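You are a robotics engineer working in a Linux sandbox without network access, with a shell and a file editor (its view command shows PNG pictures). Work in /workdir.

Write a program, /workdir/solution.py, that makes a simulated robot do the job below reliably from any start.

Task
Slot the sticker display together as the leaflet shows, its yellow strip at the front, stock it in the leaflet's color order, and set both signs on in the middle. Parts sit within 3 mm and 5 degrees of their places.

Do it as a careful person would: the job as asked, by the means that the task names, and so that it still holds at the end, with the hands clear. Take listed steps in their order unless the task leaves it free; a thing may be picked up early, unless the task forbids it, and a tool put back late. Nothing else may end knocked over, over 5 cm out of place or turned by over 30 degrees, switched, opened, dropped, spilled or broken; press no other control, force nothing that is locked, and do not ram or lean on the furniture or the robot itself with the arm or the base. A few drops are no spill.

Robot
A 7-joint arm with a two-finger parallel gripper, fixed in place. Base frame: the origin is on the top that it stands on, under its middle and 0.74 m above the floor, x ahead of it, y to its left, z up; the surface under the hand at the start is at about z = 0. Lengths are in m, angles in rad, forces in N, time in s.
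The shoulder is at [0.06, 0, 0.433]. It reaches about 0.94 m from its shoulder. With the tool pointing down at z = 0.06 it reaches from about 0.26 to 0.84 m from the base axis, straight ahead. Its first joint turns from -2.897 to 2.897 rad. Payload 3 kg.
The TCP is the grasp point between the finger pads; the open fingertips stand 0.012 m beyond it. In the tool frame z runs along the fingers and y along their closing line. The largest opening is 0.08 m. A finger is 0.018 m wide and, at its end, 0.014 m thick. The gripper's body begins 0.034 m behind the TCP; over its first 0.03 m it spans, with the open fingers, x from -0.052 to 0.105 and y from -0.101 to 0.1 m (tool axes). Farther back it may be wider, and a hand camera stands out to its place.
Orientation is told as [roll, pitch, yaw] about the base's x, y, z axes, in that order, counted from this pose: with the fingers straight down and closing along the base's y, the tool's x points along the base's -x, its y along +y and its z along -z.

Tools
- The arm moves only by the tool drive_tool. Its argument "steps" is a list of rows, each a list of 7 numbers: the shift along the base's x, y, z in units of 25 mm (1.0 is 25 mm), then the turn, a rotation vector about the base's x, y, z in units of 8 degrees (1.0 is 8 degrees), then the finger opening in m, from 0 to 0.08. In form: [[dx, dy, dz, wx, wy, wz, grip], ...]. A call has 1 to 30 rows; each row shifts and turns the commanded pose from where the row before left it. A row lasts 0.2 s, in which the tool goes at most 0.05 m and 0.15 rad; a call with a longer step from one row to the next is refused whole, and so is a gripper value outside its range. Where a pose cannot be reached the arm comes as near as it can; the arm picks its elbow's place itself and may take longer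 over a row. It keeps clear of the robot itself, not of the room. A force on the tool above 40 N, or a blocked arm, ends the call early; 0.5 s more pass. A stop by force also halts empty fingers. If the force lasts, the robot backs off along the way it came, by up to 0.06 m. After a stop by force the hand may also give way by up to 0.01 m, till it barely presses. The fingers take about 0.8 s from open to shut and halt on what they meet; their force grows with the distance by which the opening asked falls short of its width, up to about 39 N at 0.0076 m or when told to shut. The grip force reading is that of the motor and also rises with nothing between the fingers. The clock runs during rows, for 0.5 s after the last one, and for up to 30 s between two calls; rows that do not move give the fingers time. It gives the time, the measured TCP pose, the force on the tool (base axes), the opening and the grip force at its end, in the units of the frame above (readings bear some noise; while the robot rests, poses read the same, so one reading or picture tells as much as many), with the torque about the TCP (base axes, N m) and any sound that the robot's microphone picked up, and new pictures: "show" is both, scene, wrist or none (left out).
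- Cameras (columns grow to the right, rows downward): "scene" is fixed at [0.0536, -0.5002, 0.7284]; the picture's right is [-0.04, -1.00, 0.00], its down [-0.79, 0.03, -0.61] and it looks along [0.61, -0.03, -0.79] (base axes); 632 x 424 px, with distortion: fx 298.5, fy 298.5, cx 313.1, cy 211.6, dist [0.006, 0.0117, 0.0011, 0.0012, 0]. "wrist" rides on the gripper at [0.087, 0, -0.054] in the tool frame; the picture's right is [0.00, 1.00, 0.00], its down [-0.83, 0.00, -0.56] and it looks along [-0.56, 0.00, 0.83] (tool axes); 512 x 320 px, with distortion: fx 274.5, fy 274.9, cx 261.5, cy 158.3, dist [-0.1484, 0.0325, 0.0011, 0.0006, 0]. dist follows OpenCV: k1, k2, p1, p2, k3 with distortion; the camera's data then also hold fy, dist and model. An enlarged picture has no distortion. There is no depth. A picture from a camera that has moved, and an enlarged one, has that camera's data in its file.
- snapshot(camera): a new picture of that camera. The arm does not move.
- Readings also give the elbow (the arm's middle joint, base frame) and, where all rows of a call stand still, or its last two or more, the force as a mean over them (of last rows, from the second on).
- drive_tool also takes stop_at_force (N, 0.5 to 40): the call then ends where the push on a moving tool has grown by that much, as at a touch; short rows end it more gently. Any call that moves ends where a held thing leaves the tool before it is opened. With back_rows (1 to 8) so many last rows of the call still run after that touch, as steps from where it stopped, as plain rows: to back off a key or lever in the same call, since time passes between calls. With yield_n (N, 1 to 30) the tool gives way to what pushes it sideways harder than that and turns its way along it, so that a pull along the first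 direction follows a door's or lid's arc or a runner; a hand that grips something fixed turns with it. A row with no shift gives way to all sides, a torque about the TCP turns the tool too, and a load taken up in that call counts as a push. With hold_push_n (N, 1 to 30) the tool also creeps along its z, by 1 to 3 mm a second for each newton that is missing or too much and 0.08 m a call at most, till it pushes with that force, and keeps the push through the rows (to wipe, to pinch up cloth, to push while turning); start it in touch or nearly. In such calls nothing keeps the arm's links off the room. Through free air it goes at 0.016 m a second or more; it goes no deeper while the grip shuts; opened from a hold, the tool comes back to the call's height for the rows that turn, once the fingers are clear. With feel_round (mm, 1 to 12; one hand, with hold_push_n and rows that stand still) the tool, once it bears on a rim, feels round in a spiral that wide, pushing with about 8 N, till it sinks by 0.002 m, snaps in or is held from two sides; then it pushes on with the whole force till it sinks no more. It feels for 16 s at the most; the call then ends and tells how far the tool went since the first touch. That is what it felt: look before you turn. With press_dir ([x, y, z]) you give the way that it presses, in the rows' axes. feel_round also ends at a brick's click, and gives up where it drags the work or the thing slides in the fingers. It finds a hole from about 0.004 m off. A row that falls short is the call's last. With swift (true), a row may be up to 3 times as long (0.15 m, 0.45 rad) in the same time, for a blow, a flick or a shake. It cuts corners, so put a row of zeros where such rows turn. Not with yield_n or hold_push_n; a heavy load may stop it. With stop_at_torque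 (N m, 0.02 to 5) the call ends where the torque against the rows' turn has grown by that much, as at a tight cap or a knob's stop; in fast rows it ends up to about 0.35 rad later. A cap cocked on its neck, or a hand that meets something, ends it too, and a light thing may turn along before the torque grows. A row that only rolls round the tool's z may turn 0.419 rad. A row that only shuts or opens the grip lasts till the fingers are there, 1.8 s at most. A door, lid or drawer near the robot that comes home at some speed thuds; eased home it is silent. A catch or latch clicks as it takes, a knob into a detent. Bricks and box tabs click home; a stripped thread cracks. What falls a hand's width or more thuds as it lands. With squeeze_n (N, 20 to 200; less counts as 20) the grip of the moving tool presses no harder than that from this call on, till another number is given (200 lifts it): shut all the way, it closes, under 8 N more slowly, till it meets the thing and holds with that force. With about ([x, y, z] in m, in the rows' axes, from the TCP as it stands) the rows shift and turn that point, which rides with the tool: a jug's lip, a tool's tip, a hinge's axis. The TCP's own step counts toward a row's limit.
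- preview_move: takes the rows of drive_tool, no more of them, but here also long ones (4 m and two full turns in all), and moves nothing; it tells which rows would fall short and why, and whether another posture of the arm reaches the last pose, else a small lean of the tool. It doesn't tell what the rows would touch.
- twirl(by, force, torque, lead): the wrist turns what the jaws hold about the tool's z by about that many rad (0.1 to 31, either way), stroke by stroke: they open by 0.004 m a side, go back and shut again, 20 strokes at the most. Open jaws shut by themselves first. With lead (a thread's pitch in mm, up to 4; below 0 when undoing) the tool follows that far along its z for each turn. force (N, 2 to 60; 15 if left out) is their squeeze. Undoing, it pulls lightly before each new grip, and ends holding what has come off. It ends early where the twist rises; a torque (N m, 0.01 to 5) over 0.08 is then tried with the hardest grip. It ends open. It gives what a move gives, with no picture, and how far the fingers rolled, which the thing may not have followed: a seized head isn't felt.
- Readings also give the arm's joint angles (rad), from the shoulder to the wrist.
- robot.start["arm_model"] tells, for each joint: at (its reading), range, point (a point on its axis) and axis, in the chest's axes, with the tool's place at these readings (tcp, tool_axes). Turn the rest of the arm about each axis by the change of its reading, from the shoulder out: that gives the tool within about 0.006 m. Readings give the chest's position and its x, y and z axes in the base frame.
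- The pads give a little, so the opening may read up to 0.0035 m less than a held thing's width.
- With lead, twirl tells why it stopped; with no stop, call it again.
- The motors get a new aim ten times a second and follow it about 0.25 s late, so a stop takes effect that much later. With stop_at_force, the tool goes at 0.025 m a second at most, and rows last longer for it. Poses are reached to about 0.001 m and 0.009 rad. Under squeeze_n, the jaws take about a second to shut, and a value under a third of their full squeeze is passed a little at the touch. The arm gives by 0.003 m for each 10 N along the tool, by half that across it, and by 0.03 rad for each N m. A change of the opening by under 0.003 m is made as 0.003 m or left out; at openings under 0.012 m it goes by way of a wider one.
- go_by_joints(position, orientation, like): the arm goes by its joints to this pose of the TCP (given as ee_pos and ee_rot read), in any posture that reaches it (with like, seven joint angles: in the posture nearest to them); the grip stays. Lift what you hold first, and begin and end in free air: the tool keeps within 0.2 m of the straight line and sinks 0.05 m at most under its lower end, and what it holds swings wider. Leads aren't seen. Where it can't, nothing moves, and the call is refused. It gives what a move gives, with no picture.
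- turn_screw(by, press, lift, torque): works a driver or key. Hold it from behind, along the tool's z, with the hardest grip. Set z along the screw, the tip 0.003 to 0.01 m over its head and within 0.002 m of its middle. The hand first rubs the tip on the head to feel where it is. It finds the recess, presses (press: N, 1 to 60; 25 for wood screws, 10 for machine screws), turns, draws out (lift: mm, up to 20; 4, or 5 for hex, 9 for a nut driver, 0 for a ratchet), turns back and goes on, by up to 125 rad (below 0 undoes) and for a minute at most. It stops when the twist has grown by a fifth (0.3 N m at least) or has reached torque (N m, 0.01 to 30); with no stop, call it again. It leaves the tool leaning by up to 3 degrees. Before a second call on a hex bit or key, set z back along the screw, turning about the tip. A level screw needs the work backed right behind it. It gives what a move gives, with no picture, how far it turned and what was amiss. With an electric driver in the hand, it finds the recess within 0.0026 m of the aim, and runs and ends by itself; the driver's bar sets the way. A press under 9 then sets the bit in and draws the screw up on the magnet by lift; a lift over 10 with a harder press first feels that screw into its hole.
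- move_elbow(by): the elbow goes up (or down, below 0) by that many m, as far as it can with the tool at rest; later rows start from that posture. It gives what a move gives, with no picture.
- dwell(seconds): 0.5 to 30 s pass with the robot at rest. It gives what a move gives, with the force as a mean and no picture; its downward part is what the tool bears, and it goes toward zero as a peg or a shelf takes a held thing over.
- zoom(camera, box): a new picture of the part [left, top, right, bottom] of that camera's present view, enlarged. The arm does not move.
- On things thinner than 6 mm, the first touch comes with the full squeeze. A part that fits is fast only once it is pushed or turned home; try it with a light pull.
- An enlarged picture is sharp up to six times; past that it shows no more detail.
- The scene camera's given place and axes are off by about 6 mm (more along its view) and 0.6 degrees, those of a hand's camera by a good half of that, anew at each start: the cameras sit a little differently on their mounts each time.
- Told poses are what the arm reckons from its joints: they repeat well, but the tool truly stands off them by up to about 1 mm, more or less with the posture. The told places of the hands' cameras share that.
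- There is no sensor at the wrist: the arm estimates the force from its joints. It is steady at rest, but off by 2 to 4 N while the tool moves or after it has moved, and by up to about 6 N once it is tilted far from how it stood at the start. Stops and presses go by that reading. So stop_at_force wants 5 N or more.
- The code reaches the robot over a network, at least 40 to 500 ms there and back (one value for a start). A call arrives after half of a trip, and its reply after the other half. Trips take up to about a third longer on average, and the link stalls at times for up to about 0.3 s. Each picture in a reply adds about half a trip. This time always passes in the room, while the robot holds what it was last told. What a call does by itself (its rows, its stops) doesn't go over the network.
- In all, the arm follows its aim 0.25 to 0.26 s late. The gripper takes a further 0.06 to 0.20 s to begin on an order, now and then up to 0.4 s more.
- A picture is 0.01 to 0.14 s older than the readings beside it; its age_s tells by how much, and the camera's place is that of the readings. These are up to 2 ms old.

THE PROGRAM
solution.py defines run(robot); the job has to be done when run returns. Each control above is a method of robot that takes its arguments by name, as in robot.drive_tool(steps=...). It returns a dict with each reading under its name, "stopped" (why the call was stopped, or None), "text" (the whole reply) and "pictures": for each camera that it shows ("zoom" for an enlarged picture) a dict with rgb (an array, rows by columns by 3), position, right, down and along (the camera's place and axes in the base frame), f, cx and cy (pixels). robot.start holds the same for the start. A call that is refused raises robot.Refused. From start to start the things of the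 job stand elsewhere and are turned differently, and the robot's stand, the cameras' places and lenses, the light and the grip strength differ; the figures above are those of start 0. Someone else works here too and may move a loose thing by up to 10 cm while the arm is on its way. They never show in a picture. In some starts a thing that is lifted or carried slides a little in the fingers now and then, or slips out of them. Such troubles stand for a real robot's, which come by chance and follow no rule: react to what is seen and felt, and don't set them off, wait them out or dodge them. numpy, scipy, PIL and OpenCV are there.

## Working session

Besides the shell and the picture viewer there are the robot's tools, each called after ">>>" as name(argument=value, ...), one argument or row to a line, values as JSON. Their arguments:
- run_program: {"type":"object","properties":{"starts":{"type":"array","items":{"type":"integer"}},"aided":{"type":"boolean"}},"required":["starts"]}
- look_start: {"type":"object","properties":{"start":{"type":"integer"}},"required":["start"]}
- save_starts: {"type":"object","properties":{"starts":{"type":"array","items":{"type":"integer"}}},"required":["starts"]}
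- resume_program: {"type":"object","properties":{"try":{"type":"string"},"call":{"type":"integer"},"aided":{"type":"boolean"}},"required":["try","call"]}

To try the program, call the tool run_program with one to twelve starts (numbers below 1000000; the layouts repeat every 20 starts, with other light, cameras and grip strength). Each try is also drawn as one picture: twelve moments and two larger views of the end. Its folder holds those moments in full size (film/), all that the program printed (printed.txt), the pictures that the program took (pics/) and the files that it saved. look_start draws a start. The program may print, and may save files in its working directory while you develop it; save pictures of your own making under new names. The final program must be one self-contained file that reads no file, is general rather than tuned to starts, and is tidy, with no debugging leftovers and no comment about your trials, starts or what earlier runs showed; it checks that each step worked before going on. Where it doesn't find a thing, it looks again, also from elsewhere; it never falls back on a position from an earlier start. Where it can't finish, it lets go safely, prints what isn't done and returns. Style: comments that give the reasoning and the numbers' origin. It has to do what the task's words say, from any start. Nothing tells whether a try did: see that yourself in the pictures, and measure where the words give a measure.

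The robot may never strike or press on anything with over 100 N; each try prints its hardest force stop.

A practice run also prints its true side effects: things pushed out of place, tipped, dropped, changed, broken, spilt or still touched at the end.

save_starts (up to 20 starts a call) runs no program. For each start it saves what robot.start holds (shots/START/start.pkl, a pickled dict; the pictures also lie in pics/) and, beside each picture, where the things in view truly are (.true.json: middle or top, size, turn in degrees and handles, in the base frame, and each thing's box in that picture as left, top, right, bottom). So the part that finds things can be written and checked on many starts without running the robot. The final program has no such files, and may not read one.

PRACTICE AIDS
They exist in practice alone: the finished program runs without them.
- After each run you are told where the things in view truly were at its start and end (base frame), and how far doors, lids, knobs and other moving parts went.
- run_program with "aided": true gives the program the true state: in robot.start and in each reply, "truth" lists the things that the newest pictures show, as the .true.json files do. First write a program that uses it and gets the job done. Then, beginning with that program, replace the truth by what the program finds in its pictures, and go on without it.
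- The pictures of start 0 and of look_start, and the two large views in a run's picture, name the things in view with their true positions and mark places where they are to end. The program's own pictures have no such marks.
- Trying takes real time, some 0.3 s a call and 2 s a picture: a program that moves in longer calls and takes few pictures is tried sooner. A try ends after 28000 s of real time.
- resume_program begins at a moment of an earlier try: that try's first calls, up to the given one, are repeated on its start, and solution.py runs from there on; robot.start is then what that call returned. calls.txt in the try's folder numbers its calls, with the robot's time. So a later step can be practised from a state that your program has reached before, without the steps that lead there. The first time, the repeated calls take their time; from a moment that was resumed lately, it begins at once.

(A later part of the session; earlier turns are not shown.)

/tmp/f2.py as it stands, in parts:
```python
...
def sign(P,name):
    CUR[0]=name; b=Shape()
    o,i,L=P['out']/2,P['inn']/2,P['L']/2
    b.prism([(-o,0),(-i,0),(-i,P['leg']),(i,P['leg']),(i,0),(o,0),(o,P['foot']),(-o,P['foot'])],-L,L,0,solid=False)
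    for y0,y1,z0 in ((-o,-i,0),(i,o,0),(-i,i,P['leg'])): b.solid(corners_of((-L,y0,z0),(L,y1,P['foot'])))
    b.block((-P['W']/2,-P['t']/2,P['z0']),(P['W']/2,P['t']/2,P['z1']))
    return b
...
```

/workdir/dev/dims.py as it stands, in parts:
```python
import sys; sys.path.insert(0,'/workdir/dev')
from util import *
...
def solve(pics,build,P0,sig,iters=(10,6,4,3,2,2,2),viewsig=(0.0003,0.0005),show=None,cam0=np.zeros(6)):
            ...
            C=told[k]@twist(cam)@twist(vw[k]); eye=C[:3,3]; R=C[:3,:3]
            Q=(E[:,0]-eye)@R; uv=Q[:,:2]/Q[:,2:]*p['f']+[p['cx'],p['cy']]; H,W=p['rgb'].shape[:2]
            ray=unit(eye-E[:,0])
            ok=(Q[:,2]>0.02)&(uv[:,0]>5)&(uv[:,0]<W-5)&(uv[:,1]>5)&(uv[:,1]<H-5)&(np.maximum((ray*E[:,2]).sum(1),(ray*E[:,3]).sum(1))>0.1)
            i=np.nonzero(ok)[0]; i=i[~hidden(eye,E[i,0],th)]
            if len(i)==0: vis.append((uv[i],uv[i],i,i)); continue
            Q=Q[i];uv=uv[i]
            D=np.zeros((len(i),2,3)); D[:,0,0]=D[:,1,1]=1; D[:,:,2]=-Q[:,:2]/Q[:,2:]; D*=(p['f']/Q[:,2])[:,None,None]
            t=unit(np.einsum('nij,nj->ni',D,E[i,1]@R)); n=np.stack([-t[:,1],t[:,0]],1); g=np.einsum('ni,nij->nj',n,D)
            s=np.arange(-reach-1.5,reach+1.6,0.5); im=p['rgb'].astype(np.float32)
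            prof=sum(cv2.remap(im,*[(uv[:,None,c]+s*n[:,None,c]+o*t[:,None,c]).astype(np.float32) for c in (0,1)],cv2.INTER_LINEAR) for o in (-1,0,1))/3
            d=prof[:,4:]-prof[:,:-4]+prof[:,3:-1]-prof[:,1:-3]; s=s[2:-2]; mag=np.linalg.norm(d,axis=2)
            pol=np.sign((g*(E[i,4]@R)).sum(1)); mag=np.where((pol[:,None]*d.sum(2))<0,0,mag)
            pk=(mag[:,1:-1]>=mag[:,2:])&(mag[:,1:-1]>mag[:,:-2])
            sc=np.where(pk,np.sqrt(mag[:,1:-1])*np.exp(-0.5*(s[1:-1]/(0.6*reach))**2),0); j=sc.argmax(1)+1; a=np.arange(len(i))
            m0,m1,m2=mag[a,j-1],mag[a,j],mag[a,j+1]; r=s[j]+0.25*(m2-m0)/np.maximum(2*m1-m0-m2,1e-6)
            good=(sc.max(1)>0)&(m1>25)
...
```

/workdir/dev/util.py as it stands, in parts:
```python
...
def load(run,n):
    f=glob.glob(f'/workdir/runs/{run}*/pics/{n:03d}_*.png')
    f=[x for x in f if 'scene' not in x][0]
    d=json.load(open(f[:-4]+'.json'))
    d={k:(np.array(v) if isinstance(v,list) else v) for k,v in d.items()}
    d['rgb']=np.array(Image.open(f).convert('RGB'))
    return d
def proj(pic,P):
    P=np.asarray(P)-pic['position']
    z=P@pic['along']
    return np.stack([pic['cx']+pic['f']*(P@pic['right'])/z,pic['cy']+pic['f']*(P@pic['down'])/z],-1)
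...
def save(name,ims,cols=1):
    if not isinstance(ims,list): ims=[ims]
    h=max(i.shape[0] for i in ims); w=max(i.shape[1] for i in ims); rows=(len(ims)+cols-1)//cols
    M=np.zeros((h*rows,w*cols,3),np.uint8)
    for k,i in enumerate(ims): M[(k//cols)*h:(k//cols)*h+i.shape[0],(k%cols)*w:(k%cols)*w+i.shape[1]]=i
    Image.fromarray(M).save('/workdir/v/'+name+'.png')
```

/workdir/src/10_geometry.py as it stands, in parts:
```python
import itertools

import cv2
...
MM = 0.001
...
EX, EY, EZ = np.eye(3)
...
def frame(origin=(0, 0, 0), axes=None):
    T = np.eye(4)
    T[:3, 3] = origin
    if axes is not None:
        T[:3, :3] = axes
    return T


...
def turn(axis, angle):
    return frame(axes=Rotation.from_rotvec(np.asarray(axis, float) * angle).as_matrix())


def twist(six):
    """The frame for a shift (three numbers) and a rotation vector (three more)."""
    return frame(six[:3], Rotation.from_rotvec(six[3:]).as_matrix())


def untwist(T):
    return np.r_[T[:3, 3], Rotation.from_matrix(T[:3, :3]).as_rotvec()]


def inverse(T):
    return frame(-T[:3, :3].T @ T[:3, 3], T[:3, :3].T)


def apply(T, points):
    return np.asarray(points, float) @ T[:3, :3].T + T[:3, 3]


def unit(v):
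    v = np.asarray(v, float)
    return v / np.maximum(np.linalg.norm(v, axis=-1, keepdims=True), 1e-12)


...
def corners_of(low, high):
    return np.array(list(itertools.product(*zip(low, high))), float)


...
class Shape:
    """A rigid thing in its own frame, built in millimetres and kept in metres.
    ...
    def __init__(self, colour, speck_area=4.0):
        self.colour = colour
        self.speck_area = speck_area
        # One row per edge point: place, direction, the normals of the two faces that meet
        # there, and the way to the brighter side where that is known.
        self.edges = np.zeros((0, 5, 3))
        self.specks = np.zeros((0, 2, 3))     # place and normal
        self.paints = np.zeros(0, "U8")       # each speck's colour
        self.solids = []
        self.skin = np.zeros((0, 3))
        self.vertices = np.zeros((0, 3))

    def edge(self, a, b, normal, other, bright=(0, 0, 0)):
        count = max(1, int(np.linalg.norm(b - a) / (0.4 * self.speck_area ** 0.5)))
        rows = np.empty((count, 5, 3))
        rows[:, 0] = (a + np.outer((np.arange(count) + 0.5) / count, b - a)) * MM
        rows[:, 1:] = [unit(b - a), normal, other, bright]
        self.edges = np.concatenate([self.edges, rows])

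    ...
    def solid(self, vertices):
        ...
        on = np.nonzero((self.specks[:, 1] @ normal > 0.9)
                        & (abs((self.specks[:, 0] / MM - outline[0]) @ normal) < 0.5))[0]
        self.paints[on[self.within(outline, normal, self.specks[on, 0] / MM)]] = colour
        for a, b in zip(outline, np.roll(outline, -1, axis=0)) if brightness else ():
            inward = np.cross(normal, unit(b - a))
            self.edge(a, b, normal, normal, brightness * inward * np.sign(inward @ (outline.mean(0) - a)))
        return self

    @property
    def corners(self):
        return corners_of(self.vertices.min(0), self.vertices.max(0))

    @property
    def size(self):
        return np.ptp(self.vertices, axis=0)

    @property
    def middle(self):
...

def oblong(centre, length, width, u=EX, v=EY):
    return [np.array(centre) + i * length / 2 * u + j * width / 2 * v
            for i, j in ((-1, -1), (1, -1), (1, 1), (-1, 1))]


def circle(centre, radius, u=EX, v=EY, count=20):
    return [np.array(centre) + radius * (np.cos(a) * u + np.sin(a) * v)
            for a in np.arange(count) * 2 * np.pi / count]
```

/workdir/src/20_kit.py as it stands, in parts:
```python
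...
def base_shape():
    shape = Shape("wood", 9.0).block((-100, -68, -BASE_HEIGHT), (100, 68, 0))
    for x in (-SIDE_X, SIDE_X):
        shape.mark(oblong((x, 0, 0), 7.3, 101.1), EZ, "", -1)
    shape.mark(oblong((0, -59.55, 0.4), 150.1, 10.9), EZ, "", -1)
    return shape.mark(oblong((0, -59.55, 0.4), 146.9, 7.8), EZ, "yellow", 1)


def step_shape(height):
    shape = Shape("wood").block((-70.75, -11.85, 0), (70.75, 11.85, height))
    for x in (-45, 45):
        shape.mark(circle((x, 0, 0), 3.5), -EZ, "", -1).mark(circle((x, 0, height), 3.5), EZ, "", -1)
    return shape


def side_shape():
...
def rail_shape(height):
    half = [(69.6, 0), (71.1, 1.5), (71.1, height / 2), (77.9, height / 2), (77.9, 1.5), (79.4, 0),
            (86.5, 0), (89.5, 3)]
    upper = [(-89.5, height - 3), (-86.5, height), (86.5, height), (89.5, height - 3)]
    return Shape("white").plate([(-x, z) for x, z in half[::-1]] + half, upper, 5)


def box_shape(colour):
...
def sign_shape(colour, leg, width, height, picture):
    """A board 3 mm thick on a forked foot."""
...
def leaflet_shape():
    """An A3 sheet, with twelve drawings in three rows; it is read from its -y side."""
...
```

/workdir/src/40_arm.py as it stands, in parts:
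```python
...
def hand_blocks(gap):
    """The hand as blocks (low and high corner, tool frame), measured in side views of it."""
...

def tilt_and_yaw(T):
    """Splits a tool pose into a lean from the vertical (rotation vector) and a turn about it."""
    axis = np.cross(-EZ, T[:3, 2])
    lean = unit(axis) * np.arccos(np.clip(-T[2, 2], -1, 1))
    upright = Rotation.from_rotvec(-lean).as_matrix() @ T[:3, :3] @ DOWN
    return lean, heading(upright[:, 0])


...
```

View /workdir/v/a.png

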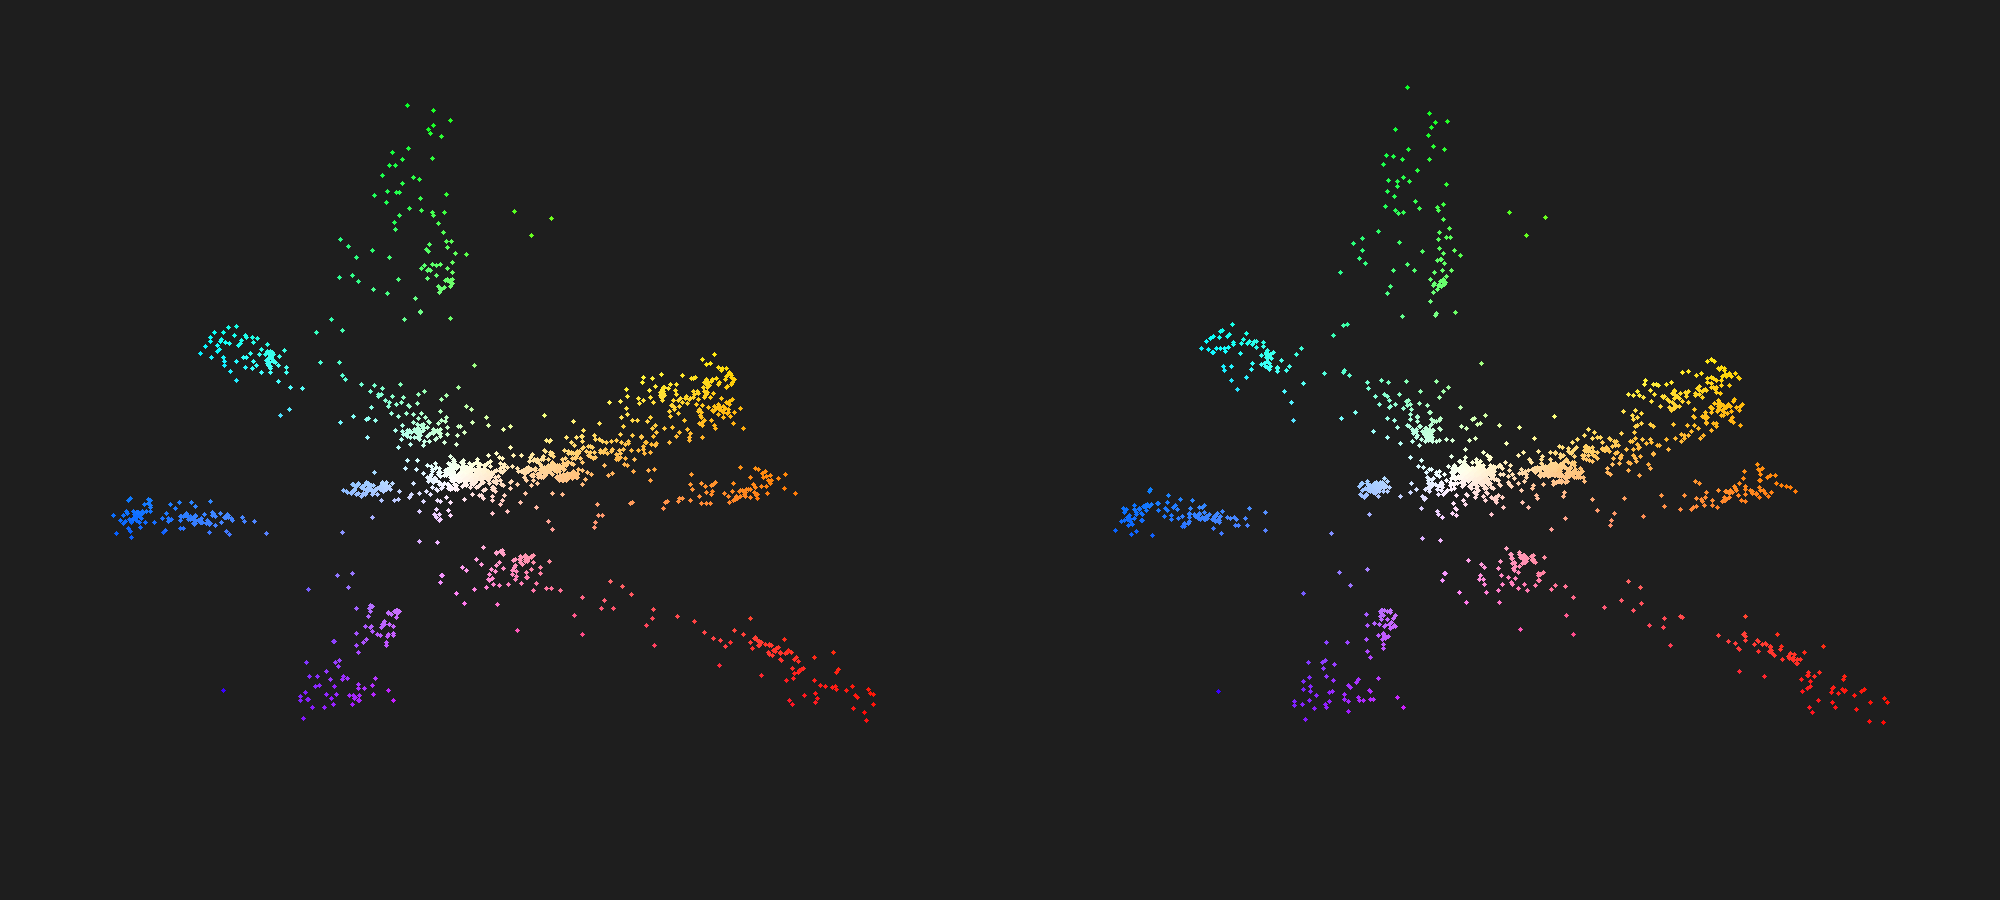

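```bash
cd /workdir && cat > src/30_vision.py <<'EOF'
# ----------------------------------------------------------------------------
# Seeing: colours give a thing's rough pose, its edges the exact one
# ----------------------------------------------------------------------------

# Each colour as the hand camera shows it on a lit face and on a face in shade.
PALETTE = {
    "mat": ((76, 91, 114), (36, 46, 60)),
    "wood": ((185, 149, 101), (66, 52, 28)),
    "white": ((218, 206, 187), (122, 118, 111)),
    "mint": ((150, 185, 155), (55, 86, 70)),
    "amber": ((205, 145, 40), (117, 88, 11)),
    "red": ((189, 40, 34), (98, 12, 10)),
    "orange": ((221, 117, 34), (120, 63, 10)),
    "yellow": ((222, 189, 37), (120, 104, 12)),
    "green": ((55, 136, 57), (11, 64, 21)),
    "teal": ((33, 142, 134), (8, 69, 68)),
    "blue": ((36, 83, 164), (8, 39, 83)),
    "purple": ((107, 60, 143), (43, 12, 73)),
    "pink": ((221, 131, 157), (106, 57, 81)),
    "brown": ((122, 76, 48), (52, 27, 14)),
}
HALO = 2 * MM    # this far outside its outline a thing's colour should have ended


def tint(rgb):
    """Two numbers for the hue and its strength, and the logarithm of the brightness."""
    r, g, b = np.moveaxis(np.asarray(rgb, np.float32) + 8, -1, 0)    # the offset calms grain in the dark
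    total = r + g + b
    return np.stack([r - b, (2 * g - r - b) / 3 ** 0.5], -1) / total[..., None], np.log(total / 3)


def colour_misfit(rgb, colour):
    """Squared distance from a colour of the palette, in units of its spread over light and shade."""
    hue, light = tint(rgb)
    (lit, shade), (bright, dim) = tint(PALETTE[colour])
    expected = shade + (lit - shade) * np.clip((light - dim) / (bright - dim), 0, 1.1)[..., None]
    strength, way, miss = np.linalg.norm(expected, axis=-1), unit(expected), hue - expected
    grain = 1.0 / np.exp(light)
    return (((miss * way).sum(-1) / (0.02 + 0.13 * strength + grain)) ** 2
            + ((miss[..., 0] * way[..., 1] - miss[..., 1] * way[..., 0]) / (0.008 + 0.05 * strength + grain)) ** 2
            + (np.maximum(0, np.maximum(dim - 0.35 - light, light - bright - 0.25)) / 0.15) ** 2)


@functools.cache
def likeness_tables():
    """For 64 levels of red, green and blue: how well each colour fits, beside the best one (0 to 1)."""
    rgb = np.indices((64, 64, 64)).reshape(3, -1).T * 4 + 2
    misfits = {colour: colour_misfit(rgb, colour) for colour in PALETTE}
    best = np.minimum(np.min(list(misfits.values()), axis=0), 10)
    return {colour: (1 / (1 + np.exp(np.minimum(misfit - best - 3, 30)))).astype(np.float32)
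            for colour, misfit in misfits.items()}


class Thing:
    def __init__(self, name, shape, pose=None):
        self.name, self.shape, self.pose = name, shape, pose

    @property
    def middle(self):
        return apply(self.pose, self.shape.middle)

    def hit(self, eye, rays):
        """How far each ray from the eye goes till it enters the thing (infinity if it doesn't)."""
        eye, rays = apply(inverse(self.pose), eye), rays @ self.pose[:3, :3]

        def entry(planes, rays):
            # Shrunk a little, so that a solid does not hide its own edges.
            height, fall = planes[:, :3] @ eye + planes[:, 3] + 0.15 * MM, -planes[:, :3] @ rays.T + 1e-12
            cut = height[:, None] / fall
            first, last = np.where(fall > 0, cut, 0).max(0), np.where(fall < 0, cut, np.inf).min(0)
            return np.where(first < last, first, np.inf)

        low, high = self.shape.corners[[0, -1]]
        depth = entry(np.c_[np.r_[np.eye(3), -np.eye(3)], np.r_[-high, low]], rays)
        near = np.isfinite(depth)
        if near.any():
            depth[near] = np.min([entry(planes, rays[near]) for planes in self.shape.solids], axis=0)
        return depth


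class Camera:
    """What is learnt about a camera: how it sits off its told pose, and its colour cast."""

    def __init__(self):
        self.error = np.zeros(6)
        self.gain = np.ones(3)


class View:
    """An enlarged (so undistorted) picture."""

    def __init__(self, picture, camera, hand=None):
        self.camera, self.hand = camera, hand
        self.rgb = picture["rgb"].astype(np.float32)
        self.told = frame(picture["position"], Rotation.from_matrix(
            np.transpose([picture[key] for key in ("right", "down", "along")])).as_matrix())
        self.f, self.centre = picture["f"], np.array([picture["cx"], picture["cy"]])
        self.size = np.array(self.rgb.shape[1::-1])
        self.shadows = {}

    @property
    def pose(self):
        return self.told @ twist(self.camera.error)

    def likeness(self, colour):
        r, g, b = np.moveaxis(np.minimum(cv2.GaussianBlur(self.rgb, (0, 0), 0.6) * self.camera.gain / 4, 63)
                              .astype(np.int32), -1, 0)
        return likeness_tables()[colour][(r * 64 + g) * 64 + b]

    def project(self, points):
        q = apply(inverse(self.pose), points)
        return q[..., :2] / np.maximum(q[..., 2:], 1e-3) * self.f + self.centre

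    def shows(self, pixels, border=0):
        return ((pixels >= border) & (pixels <= self.size - 1 - border)).all(-1)

    def rays(self, pixels):
        return unit(np.c_[(pixels - self.centre) / self.f, np.ones(len(pixels))]) @ self.pose[:3, :3].T

    def on_level(self, pixels, z):
        """Where these pixels' rays come down to a height."""
        eye, rays = self.pose[:3, 3], self.rays(pixels)
        return eye + rays * ((z - eye[2]) / np.minimum(rays[:, 2], -1e-3))[:, None]

    def shadow(self, thing):
        """The distance to a thing at every other pixel, kept for as long as it stays put."""
        relative = inverse(self.pose) @ thing.pose
        if thing not in self.shadows or not np.array_equal(self.shadows[thing][0], relative):
            depth = np.full(self.size[::-1] // 2, np.inf, np.float32)
            outline = self.project(apply(thing.pose, thing.shape.corners)) / 2
            x0, y0, x1, y1 = np.clip([outline.min(0), outline.max(0) + 1], 0, self.size // 2).astype(int).ravel()
            y, x = np.mgrid[y0:y1, x0:x1].reshape(2, -1)
            depth[y, x] = thing.hit(self.pose[:3, 3], self.rays(2 * np.c_[x, y] + 0.5))
            self.shadows[thing] = relative, depth
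        return self.shadows[thing][1]


class Evidence:
    """What one view says for and against a shape at any pose, given the things known already."""

    def __init__(self, view, shape, others):
        self.view, self.shape = view, shape
        depth = np.full(view.size[::-1] // 2, 9.0, np.float32)
        taken = np.zeros(depth.shape, np.uint8)
        for other in others + ([view.hand] if view.hand else []):
            depth = np.minimum(depth, view.shadow(other))
            if shape.colour in other.shape.colours:
                taken |= np.isfinite(view.shadow(other))
        size, spread = tuple(view.size), np.ones((3, 3), np.uint8)
        self.depth = cv2.resize(cv2.erode(depth, spread), size, interpolation=cv2.INTER_NEAREST)
        taken = cv2.resize(cv2.dilate(taken, spread), size, interpolation=cv2.INTER_NEAREST) > 0
        self.votes = np.array([2 * view.likeness(colour) - 1 for colour in shape.colours])
        # Colour that a known thing accounts for speaks neither for this one nor against it.
        self.votes[0][taken] = np.minimum(self.votes[0][taken], 0)

    def weigh(self, poses, count=160):
        """For each pose, in m^2: the votes' sum, the area that is seen, and the area that faces the camera."""
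        view, probes = self.view, self.shape.probes
        relative = (inverse(view.pose) @ poses).astype(np.float32)
        eyes = -np.einsum("nij,ni->nj", relative[:, :3, :3], relative[:, :3, 3])
        # A few probes stand in for all, drawn by how much of the picture they take up.
        share = np.cumsum(probes.cover(eyes[::1 + len(eyes) // 8]).mean(0) + 0.02 * probes.area)
        pick = np.searchsorted(share, (np.arange(count) + 0.5) / count * share[-1])
        area = probes.cover(eyes, pick) * (share[-1] / count / np.diff(share, prepend=0)[pick])
        x, y, z = (relative[:, :3, :3] @ probes.place[pick].T + relative[:, :3, 3:]).transpose(1, 0, 2)
        z = np.maximum(z, 1e-3)
        u, v = x / z * view.f + view.centre[0] + 0.5, y / z * view.f + view.centre[1] + 0.5
        shown = (u >= 0) & (u < view.size[0]) & (v >= 0) & (v < view.size[1])
        pixel = (v * shown).astype(np.int32) * view.size[0] + (u * shown).astype(np.int32)
        seen = area * (shown & (self.depth.take(pixel) > np.sqrt(x * x + y * y + z * z) - 3 * MM))
        votes = self.votes.take(pixel + probes.paint[pick] * self.depth.size) * probes.sign[pick]
        return np.array([(seen * votes).sum(1), seen.sum(1), area.sum(1)])


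def climb(evidence, poses, pivot, spread, rounds=6, tries=40):
    """Improves each pose by random steps that shrink; spread is given along and about the pivot's axes.
    Returns the poses, best first."""
    rng = np.random.default_rng(0)
    for k in range(rounds):
        steps = rng.normal(size=(len(poses), tries, 6)) * spread * 0.62 ** k
        steps[:, 0] = 0
        trials = (poses @ pivot)[:, None] @ twist(steps) @ inverse(pivot)
        votes = sum(e.weigh(trials.reshape(-1, 4, 4))[0] for e in evidence).reshape(len(poses), tries)
        order = np.argsort(-votes.max(1))[:max(2, len(poses) * 2 // 3)]
        poses = trials[order, votes.argmax(1)[order]]
    return poses


def edge_offsets(view, thing, others, reach):
    """Looks across the thing's visible edges for the picture's own. Returns the edge points (base frame),
    the pixels by which each would move per metre, and the offsets found (nan where there is no edge)."""
    C = view.pose
    points, ways = apply(thing.pose, thing.shape.edges[:, 0]), thing.shape.edges[:, 1:] @ thing.pose[:3, :3].T
    rays = unit(points - C[:3, 3])
    facing = -np.einsum("nkj,nj->nk", ways[:, 1:3], rays)
    keep = np.nonzero(view.shows(view.project(points), 4) & (facing.max(1) > 0.08)
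                      & (abs((ways[:, 0] * rays).sum(1)) < 0.97))[0]
    for other in [thing] + others + ([view.hand] if view.hand else []):
        keep = keep[other.hit(C[:3, 3], rays[keep]) > np.linalg.norm(points[keep] - C[:3, 3], axis=1)]
    if not len(keep):
        return np.zeros((0, 3)), np.zeros((0, 3)), np.zeros(0)
    points, ways, facing = points[keep], ways[keep], facing[keep]

    q, pixels = apply(inverse(C), points), view.project(points)
    motion = (C[:3, :2].T - q[:, :2, None] / q[:, 2:, None] * C[:3, 2]) * (view.f / q[:, 2:, None])
    along = unit(np.einsum("nij,nj->ni", motion, ways[:, 0]))
    across = along[:, ::-1] * [-1, 1]
    across *= np.where(np.einsum("ni,nij,nj->n", across, motion, ways[:, 1] + ways[:, 2]) < 0, -1, 1)[:, None]
    slope = np.einsum("ni,nij->nj", across, motion)     # on the outline it points outward

    def profile(image, offsets, aside=0):
        spots = (pixels + aside * along)[:, None] + offsets[:, None] * across[:, None]
        return cv2.remap(image, spots.astype(np.float32), None, cv2.INTER_LINEAR, borderMode=cv2.BORDER_REPLICATE)

    offsets = np.arange(-reach - 1.5, reach + 1.6, 0.5)
    rgb = sum(profile(view.rgb, offsets, aside) for aside in (-1, 0, 1)) / 3
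    change = rgb[:, 4:] + rgb[:, 3:-1] - rgb[:, 1:-3] - rgb[:, :-4]
    strength, offsets = np.linalg.norm(change, axis=2), offsets[3:-3]
    strength[(slope * ways[:, 3]).sum(1)[:, None] * change.sum(2) < 0] = 0
    before, peak, after = strength[:, :-2], strength[:, 1:-1], strength[:, 2:]
    merit = (peak > before) * (peak >= after) * (peak > 16) * np.sqrt(peak) * np.exp(-(offsets / reach) ** 2)
    # On the outline, the thing's colour lies inside and seldom outside; a fold has it on both sides.
    own = view.likeness(thing.shape.colour)
    inside, outside = profile(own, offsets - 2), profile(own, offsets + 2)
    merit *= 0.2 + np.where((facing.min(1) < 0.08)[:, None], inside * (1 - 0.7 * outside), np.maximum(inside, outside))
    best = np.arange(len(points)), merit.argmax(1)
    found = offsets[best[1]] + 0.25 * (after - before)[best] / np.maximum(2 * peak - before - after, 1e-6)[best]
    return points, slope, np.where(merit[best] > 0, found, np.nan)


def fit(group, views, others, pivot, spread, reaches=(4, 3, 2, 2), loose_camera=None):
    """Moves a group of things as one, till their edges lie on those in the views.

    The spread says how far it may be off, along and about the axes of the pivot (a frame in the base
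    frame). With loose_camera (a spread, too) the camera's error is fitted along. Returns the share
    of the edge points that lie on an edge, and the spread that is left.
    """
    camera = views[0].camera
    poses, error = [thing.pose for thing in group], camera.error
    scale = np.r_[spread, np.zeros(6) if loose_camera is None else loose_camera] + 1e-9
    state, share, stiffness = np.zeros(12), 0.0, np.eye(12)
    for reach in reaches:
        here, rows, misses = pivot @ twist(state[:6] * scale[:6]), [], []
        for view, thing in itertools.product(views, group):
            points, slope, offsets = edge_offsets(view, thing, [t for t in group + others if t is not thing], reach)
            rows.append(np.hstack([sign * part @ T[:3, :3] for sign, T in ((1, here), (-1, view.pose))
                                   for part in (slope, np.cross(points - T[:3, 3], slope))]) * scale)
            misses.append(offsets)
        J, miss = np.concatenate(rows), np.concatenate(misses)
        count, J, miss = len(miss), J[np.isfinite(miss)], miss[np.isfinite(miss)]
        step = np.zeros(12)
        for _ in range(6):
            # Neighbouring points err together, so each counts as if it were off by 2 pixels.
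            weight = 0.25 / (1 + ((miss - J @ step) / max(0.4, reach / 5)) ** 2)
            stiffness = J.T @ (J * weight[:, None]) + np.eye(12)
            step = np.linalg.solve(stiffness, J.T @ (weight * miss) - state)
        state += step
        share = (abs(miss - J @ step) < 0.8).sum() / max(count, 20)
        move = pivot @ twist(state[:6] * scale[:6]) @ inverse(pivot)
        for thing, pose in zip(group, poses):
            thing.pose = move @ pose
        if loose_camera is not None:
            camera.error = error + state[6:] * scale[6:]
    return share, (np.sqrt(np.diag(np.linalg.inv(stiffness))) * scale)[:6]


def agreement(thing, views, others):
    """How well the colours bear out a thing's pose (-1 to 1), and how many times over it is seen."""
    sums = np.array([Evidence(view, thing.shape, others).weigh(thing.pose[None], 400)[:, 0] for view in views])
    return sums[:, 0].sum() / max(sums[:, 1].sum(), 1e-9), (sums[:, 1] / sums[:, 2]).sum()


def guesses(evidence, stance, heights, allowed, count):
    """Poses that put some point of the shape on some pixel of its colour, at any turn about the vertical."""
    rng, shape = np.random.default_rng(0), evidence[0].shape
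    spots = []
    for e in evidence:
        pixels = np.argwhere(cv2.blur(e.votes[0], (2, 2)) > 0.5)[:, ::-1]
        pixels = pixels[allowed(e.view.on_level(pixels, heights[0] + 0.02))]
        spots += [(e.view, pixels)] if len(pixels) > 12 else []
    poses = [np.zeros((0, 4, 4))]
    for view, pixels in spots:
        n = count // len(spots)
        turned = twist(np.outer(rng.uniform(0, 2 * np.pi, n), [0, 0, 0, 0, 0, 1])) @ stance
        anchors = np.einsum("nij,nj->ni", turned[:, :3, :3], rng.choice(shape.skin, n)) + turned[:, :3, 3]
        turned[:, :3, 3] += view.on_level(rng.choice(pixels, n), rng.uniform(*heights, n) + anchors[:, 2]) - anchors
        poses.append(turned)
    poses = np.concatenate(poses)
    return poses[allowed(poses[:, :3, :3] @ shape.middle + poses[:, :3, 3])]


def search(thing, views, others, stances, heights, allowed, lean=0.0):
    """Looks for a thing that rests in one of these stances, with its underside between two heights, on a
    spot that allowed() passes. Returns (merit, pose) of the best find, or None."""
    shape, finds = thing.shape, []
    evidence = [Evidence(view, shape, others) for view in views]
    for stance in stances:
        poses = guesses(evidence, stance, heights, allowed, 3000)
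        if not len(poses):
            continue
        poses = poses[np.argsort(-sum(e.weigh(poses, 64)[0] for e in evidence))[:18]]
        watching = [e for e in evidence if e.weigh(poses, 32)[1].any()]
        x, y, _ = np.ptp(apply(stance, shape.corners), axis=0)
        spread = np.r_[0.003 + 0.05 * x, 0.003 + 0.05 * y, 0.002, lean, 0, 0.008 / max(x, y)]
        for pose in climb(watching, poses, inverse(stance), spread, 7)[:2] if watching else ():
            trial, showing = Thing(thing.name, shape, pose), [e.view for e in watching]
            share, _ = fit([trial], showing, others, pose @ inverse(stance), [0.003] * 3 + [lean + 0.004, 0.004, 0.05])
            match, seen = agreement(trial, showing, others)
            lowest = apply(trial.pose, shape.corners)[:, 2].min()
            if seen > 0.4 and heights[0] - 0.008 < lowest < heights[1] + 0.008:
                finds.append((match + share, trial.pose))
        if finds and max(merit for merit, _ in finds) > 1.6:
            break
    return max(finds, key=lambda find: find[0], default=None)


EOF
python3 - <<'EOF'
s=open('/workdir/src/10_geometry.py').read()
s=s.replace("import itertools\n","import functools\nimport itertools\n")
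s=s.replace('''    """The frame for a shift (three numbers) and a rotation vector (three more)."""
    return frame(six[:3], Rotation.from_rotvec(six[3:]).as_matrix())
''','''    """The frame for a shift (three numbers) and a rotation vector (three more); or many at once."""
    six = np.array(six, float)
    T = np.zeros(six.shape[:-1] + (4, 4))
    T[..., :3, :3] = Rotation.from_rotvec(six[..., 3:].reshape(-1, 3)).as_matrix().reshape(T[..., :3, :3].shape)
    T[..., :3, 3], T[..., 3, 3] = six[..., :3], 1
    return T
''')
s=s.replace('''    @property
    def corners(self):''','''    @functools.cached_property
    def colours(self):
        return [self.colour] + sorted(set(self.paints) - {self.colour, ""})

    @functools.cached_property
    def probes(self):
        return Probes(self)

    @functools.cached_property
    def corners(self):''')
s=s.replace('''def oblong(''','''class Probes:
    """Places at which a picture is asked about a shape: the specks, which should show their
    colour, and a halo 2 mm outside the edges, which should not where an edge is the outline."""

    def __init__(self, shape):
        specks, paints = shape.specks[shape.paints != ""], shape.paints[shape.paints != ""]
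        halo = shape.edges[:, 0] + 2 * MM * unit(shape.edges[:, 2] + shape.edges[:, 3])
        hull = ConvexHull(shape.vertices).equations
        outer = ((halo @ hull[:, :3].T + hull[:, 3]).max(1) > MM) & ~shape.edges[:, 4].any(1)
        self.place = np.r_[specks[:, 0], halo[outer]].astype(np.float32)
        self.normals = [np.r_[specks[:, 1], shape.edges[outer, k]].astype(np.float32) for k in (2, 3)]
        self.paint = np.r_[[shape.colours.index(paint) for paint in paints], [0] * outer.sum()]
        self.sign = np.r_[[1] * len(specks), [-1] * outer.sum()].astype(np.float32)
        # The halo counts as a band 3 mm wide.
        self.area = np.where(self.sign > 0, shape.speck_area, 3 * shape.edge_step).astype(np.float32) * MM ** 2

    def cover(self, eyes, pick=slice(None)):
        """The area that each probe stands for, as seen from each eye."""
        place = self.place[pick]
        first, second = (eyes @ n[pick].T - (place * n[pick]).sum(1) for n in self.normals)
        distance = np.sqrt((eyes ** 2).sum(1)[:, None] - 2 * eyes @ place.T + (place ** 2).sum(1))
        return self.area[pick] * np.where(self.sign[pick] > 0, np.maximum(first, 0) / distance, first * second < 0)


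def oblong(''')
s=s.replace("        self.speck_area = speck_area\n","        self.speck_area = speck_area\n        self.edge_step = 0.4 * speck_area ** 0.5\n").replace("/ (0.4 * self.speck_area ** 0.5)))","/ self.edge_step))")
open('/workdir/src/10_geometry.py','w').write(s)
s=open('/workdir/src/30_vision.py').read()
s=s.replace("HALO = 2 * MM    # this far outside its outline a thing's colour should have ended\n","")
open('/workdir/src/30_vision.py','w').write(s)
EOF
cat > dev/vis.py <<'EOF'
import sys,time; sys.path.insert(0,'/workdir/dev')
from util import *
def draw(view,things,scale=1,flip=True):
    im=np.clip(view.rgb,0,255).astype(np.uint8); im=cv2.resize(im,None,fx=scale,fy=scale,interpolation=cv2.INTER_CUBIC)
    things=[t for t in things if t.pose is not None]
    for t in things:
        P,sl,off=edge_offsets(view,t,[o for o in things if o is not t],2)
        for q,o in zip((view.project(P)+.5)*scale-.5,off): cv2.circle(im,tuple(np.round(q).astype(int)),0,(0,255,0) if abs(o)<0.8 else (255,0,255),-1)
    return np.ascontiguousarray(im[::-1,::-1]) if flip else im
def classes(view):
    L=np.array([view.likeness(c) for c in PALETTE]); col=np.array([PALETTE[c][0] for c in PALETTE],np.uint8)
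    im=col[L.argmax(0)]; im[L.max(0)<.5]=0; return im[::-1,::-1]
EOF
cat > /tmp/t1.py <<'EOF'
exec(open('dev/vis.py').read())
exec(''.join(open(f'src/{f}.py').read() for f in ('10_geometry','20_kit','30_vision')))
S=pickle.load(open('/tmp/surveys.pkl','rb')); ims=[]
for n in ('010_start15','010_start21','010_start28','010_start33'):
    s=S[n]; cam=Camera(); cam.error=s['camfix']
    for k in (2,5):
        v=View(s['views'][k],cam); ims+= [s['views'][k]['rgb'][::-1,::-1],classes(v)]
save('a',ims,4)
EOF
time python3 /tmp/t1.py
```

```text
real	0m1.964s
user	0m1.718s
sys	0m0.286s
```

View /workdir/v/a.png

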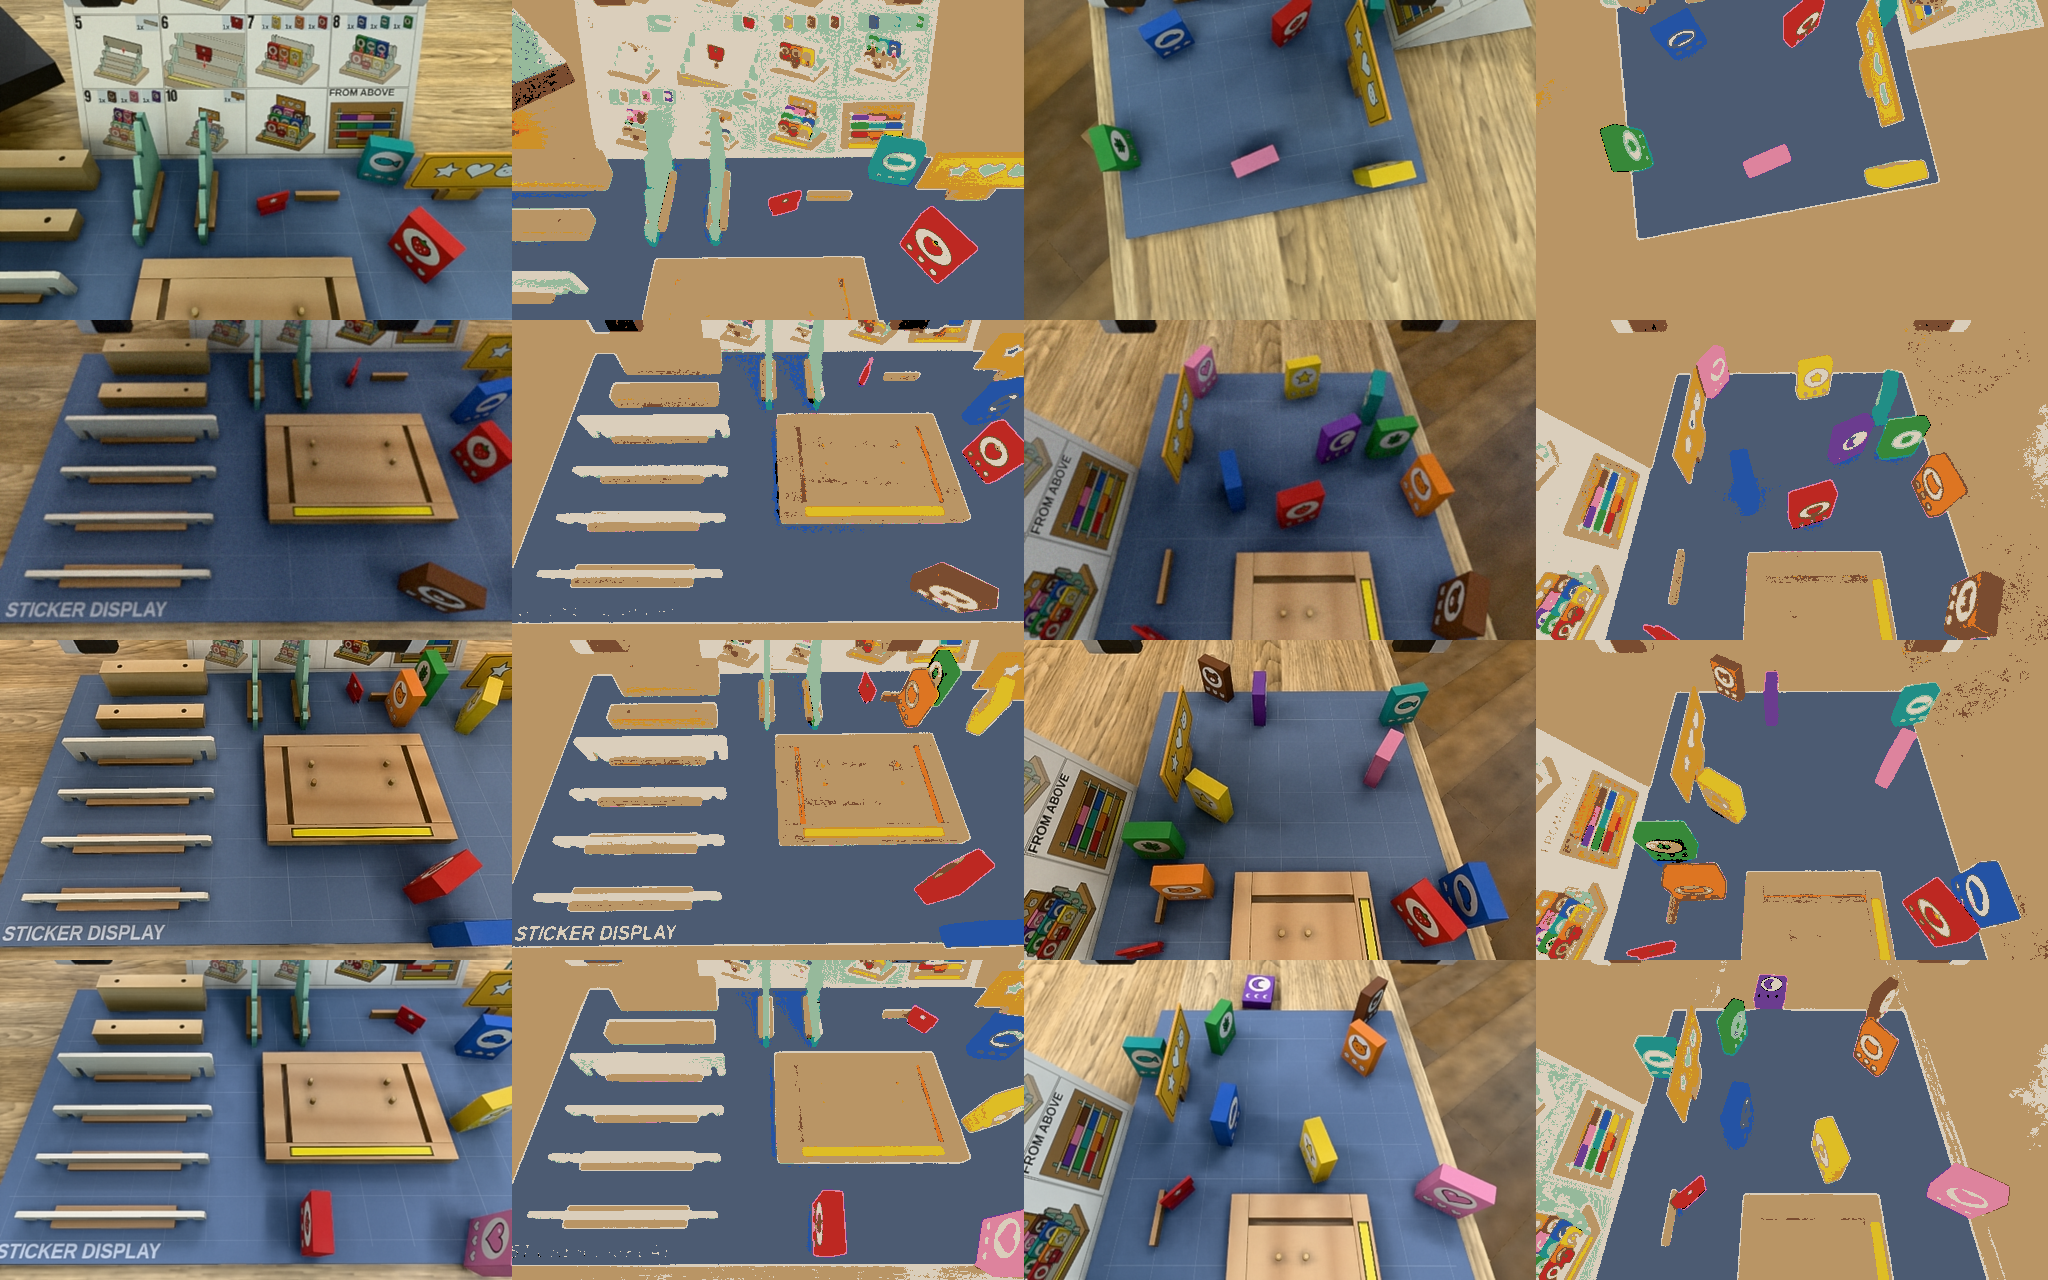

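```bash
cd /workdir && python3 - <<'EOF'
s=open('/workdir/src/40_arm.py').read()
s=s.replace('''def tilt_and_yaw(T):''','''@functools.cache
def fingers_shape(gap_mm):
    """The fingers and the body, which hide things from the hand camera; a little stouter than they are."""
    shape = Shape("", 1000.0)
    for low, high in hand_blocks(gap_mm * MM)[:7] / MM:
        shape.solid(corners_of(low - [1.5, 0.4, 0], high + [1.5, 0.4, 1.5]))
    return shape


def tilt_and_yaw(T):''')
open('/workdir/src/40_arm.py','w').write(s)
EOF
cat > /tmp/t2.py <<'EOF'
exec(open('dev/vis.py').read())
exec(''.join(open(f'src/{f}.py').read() for f in ('10_geometry','20_kit','30_vision','40_arm')))
S=pickle.load(open('/tmp/surveys.pkl','rb')); ims=[]
SH={'header':sign_shape('amber',16,130,81,(53,94,30)),'high step':step_shape(48),'low step':step_shape(24),'stepped side':side_shape(),'back panel':rail_shape(46),'slotted rail':rail_shape(22)}
for c in BOX_COLOURS: SH[c+' sticker box']=box_shape(c)
SH['rs']=sign_shape('red',10,36,31,(22.5,10,10))
def stance(shape,R):
    T=R.copy(); c=apply(T,shape.corners); T[:3,3]-=np.r_[c.mean(0)[:2],c[:,2].min()]; return T
res={}
for n in sys.argv[1:] or S:
    s=S[n]; cam=Camera(); t0=time.time()
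    views=[View(p,cam) for p in s['views']]
    for v in views: v.hand=Thing('hand',fingers_shape(80),v.told@inverse(s['cam']))
    L=views[0].likeness('mat')>.5; cam.gain=np.array([68,82,102])/np.median(views[0].rgb[L],0); cam.gain/=cam.gain.mean()
    base=Thing('base',base_shape())
    m,base.pose=search(base,views[:1],[],[stance(base.shape,np.eye(4))],(0,0.015),lambda P:np.linalg.norm(P[:,:2]-s['B'][:2,3],axis=1)<0.25)
    print(n,'base',round(m,2),(untwist(inverse(s['B'])@base.pose)*1000).round(1),round(time.time()-t0,1))
    sh,sd=fit([base],views,[],base.pose,[.01,.01,.01,1e-3,1e-3,.03],(10,8,6,4,3,2,2),[.004]*3+[.007]*3)
    print(' calib',round(sh,2),(untwist(inverse(s['B'])@base.pose)*1000).round(1),(cam.error*1000).round(1),cam.gain.round(2),round(time.time()-t0,1))
    known=[base]; z=base.pose[2,3]-.018
    def allowed(P):
        q=apply(inverse(base.pose),P); return (abs(q[:,0])<.48)&(abs(q[:,1])<.25)
    leaf=Thing('leaflet',leaflet_shape()); t0=time.time()
    f=search(leaf,views,known,[stance(leaf.shape,turn(EX,-.5))],(z-.009,z),lambda P:np.linalg.norm(P[:,:2]-base.pose[:2,3],axis=1)<0.6,0.05)
    leaf.pose=f[1]; known.append(leaf); print(' leaf',round(f[0],2),(untwist(inverse(base.pose)@leaf.pose)*1000).round(1),round(time.time()-t0,1))
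    out=[]
    for name in list(SH)+['stepped side','slotted rail','slotted rail']:
        th=Thing(name,SH[name]); t0=time.time()
        st=[np.eye(4)]+([turn(EX,np.pi/2),turn(EY,np.pi/2),turn(EX,np.pi)] if 'box' in name else [])
        f=search(th,views,known,[stance(th.shape,R) for R in st],(z-.009,z+.004),allowed)
        if f is None: out.append(f'{name} NONE'); continue
        th.pose=f[1]; known.append(th)
        tr=[t for t in s['things'] if t['name']==name]
        e=min([np.linalg.norm(th.middle-t['centre'])*1000 for t in tr],default=-1)
        out.append(f"{name.split()[0]} {f[0]:.2f} e{e:.1f} {time.time()-t0:.1f}s"+('' if th.pose[2,2]>.9 else ' LY'))
    print('  '+' | '.join(out))
    res[n]=(cam.error,cam.gain,[(t.name,t.pose) for t in known])
    ims+=[draw(views[k],known) for k in (2,5)]
save('a',ims,4); pickle.dump(res,open('/tmp/found.pkl','wb'))
EOF
time python3 /tmp/t2.py 010_start15 010_start21 010_start31
```

```text
010_start15 base 1.77 [-0.8  0.9 -1.5 -0.1  1.7  6.9] 0.6
 calib 0.95 [ 0.1  0.1 -0.3 -0.1  1.2  0.5] [ 0.2 -2.7 -1.4 -8.5 -2.2  6.7] [1.07 0.97 0.96] 1.0
 leaf 0.84 [   7.5  358.1  -33.2  -81.9 -532.5 2782.7] 0.5
  header 1.45 e-1.0 0.6s | high 1.11 e690.3 0.5s | low 0.88 e679.8 0.4s | stepped 1.37 e0.2 0.5s | back 0.85 e338.6 0.6s | slotted 0.82 e259.0 0.4s | red 1.56 e0.7 2.3s | orange 1.44 e0.7 1.8s | yellow 1.52 e0.6 2.0s | green 1.56 e0.6 2.0s | teal 1.67 e0.4 0.7s | blue 1.64 e0.6 0.6s | purple 1.74 e0.8 0.5s | pink 1.71 e0.8 0.5s | brown 1.44 e-1.0 1.8s LY | rs 1.40 e-1.0 0.6s | stepped 1.45 e0.6 0.5s | slotted 0.59 e312.9 0.5s | slotted 0.86 e60.1 0.5s
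010_start21 base 1.69 [ 0.7 -3.2 -3.6 -0.2  2.3  4.5] 0.2
 calib 0.88 [ 1.   0.4  6.9 -0.2  2.4  0.6] [ 2.7  3.  -9.5 -4.7  0.5  9.2] [1.05 1.01 0.95] 0.7Traceback (most recent call last):
  File "/tmp/t2.py", line 25, in <module>
    leaf.pose=f[1]; known.append(leaf); print(' leaf',round(f[0],2),(untwist(inverse(base.pose)@leaf.pose)*1000).round(1),round(time.time()-t0,1))
              ~^^^
TypeError: 'NoneType' object is not subscriptable

real	0m21.124s
user	0m24.679s
sys	0m0.450s
```

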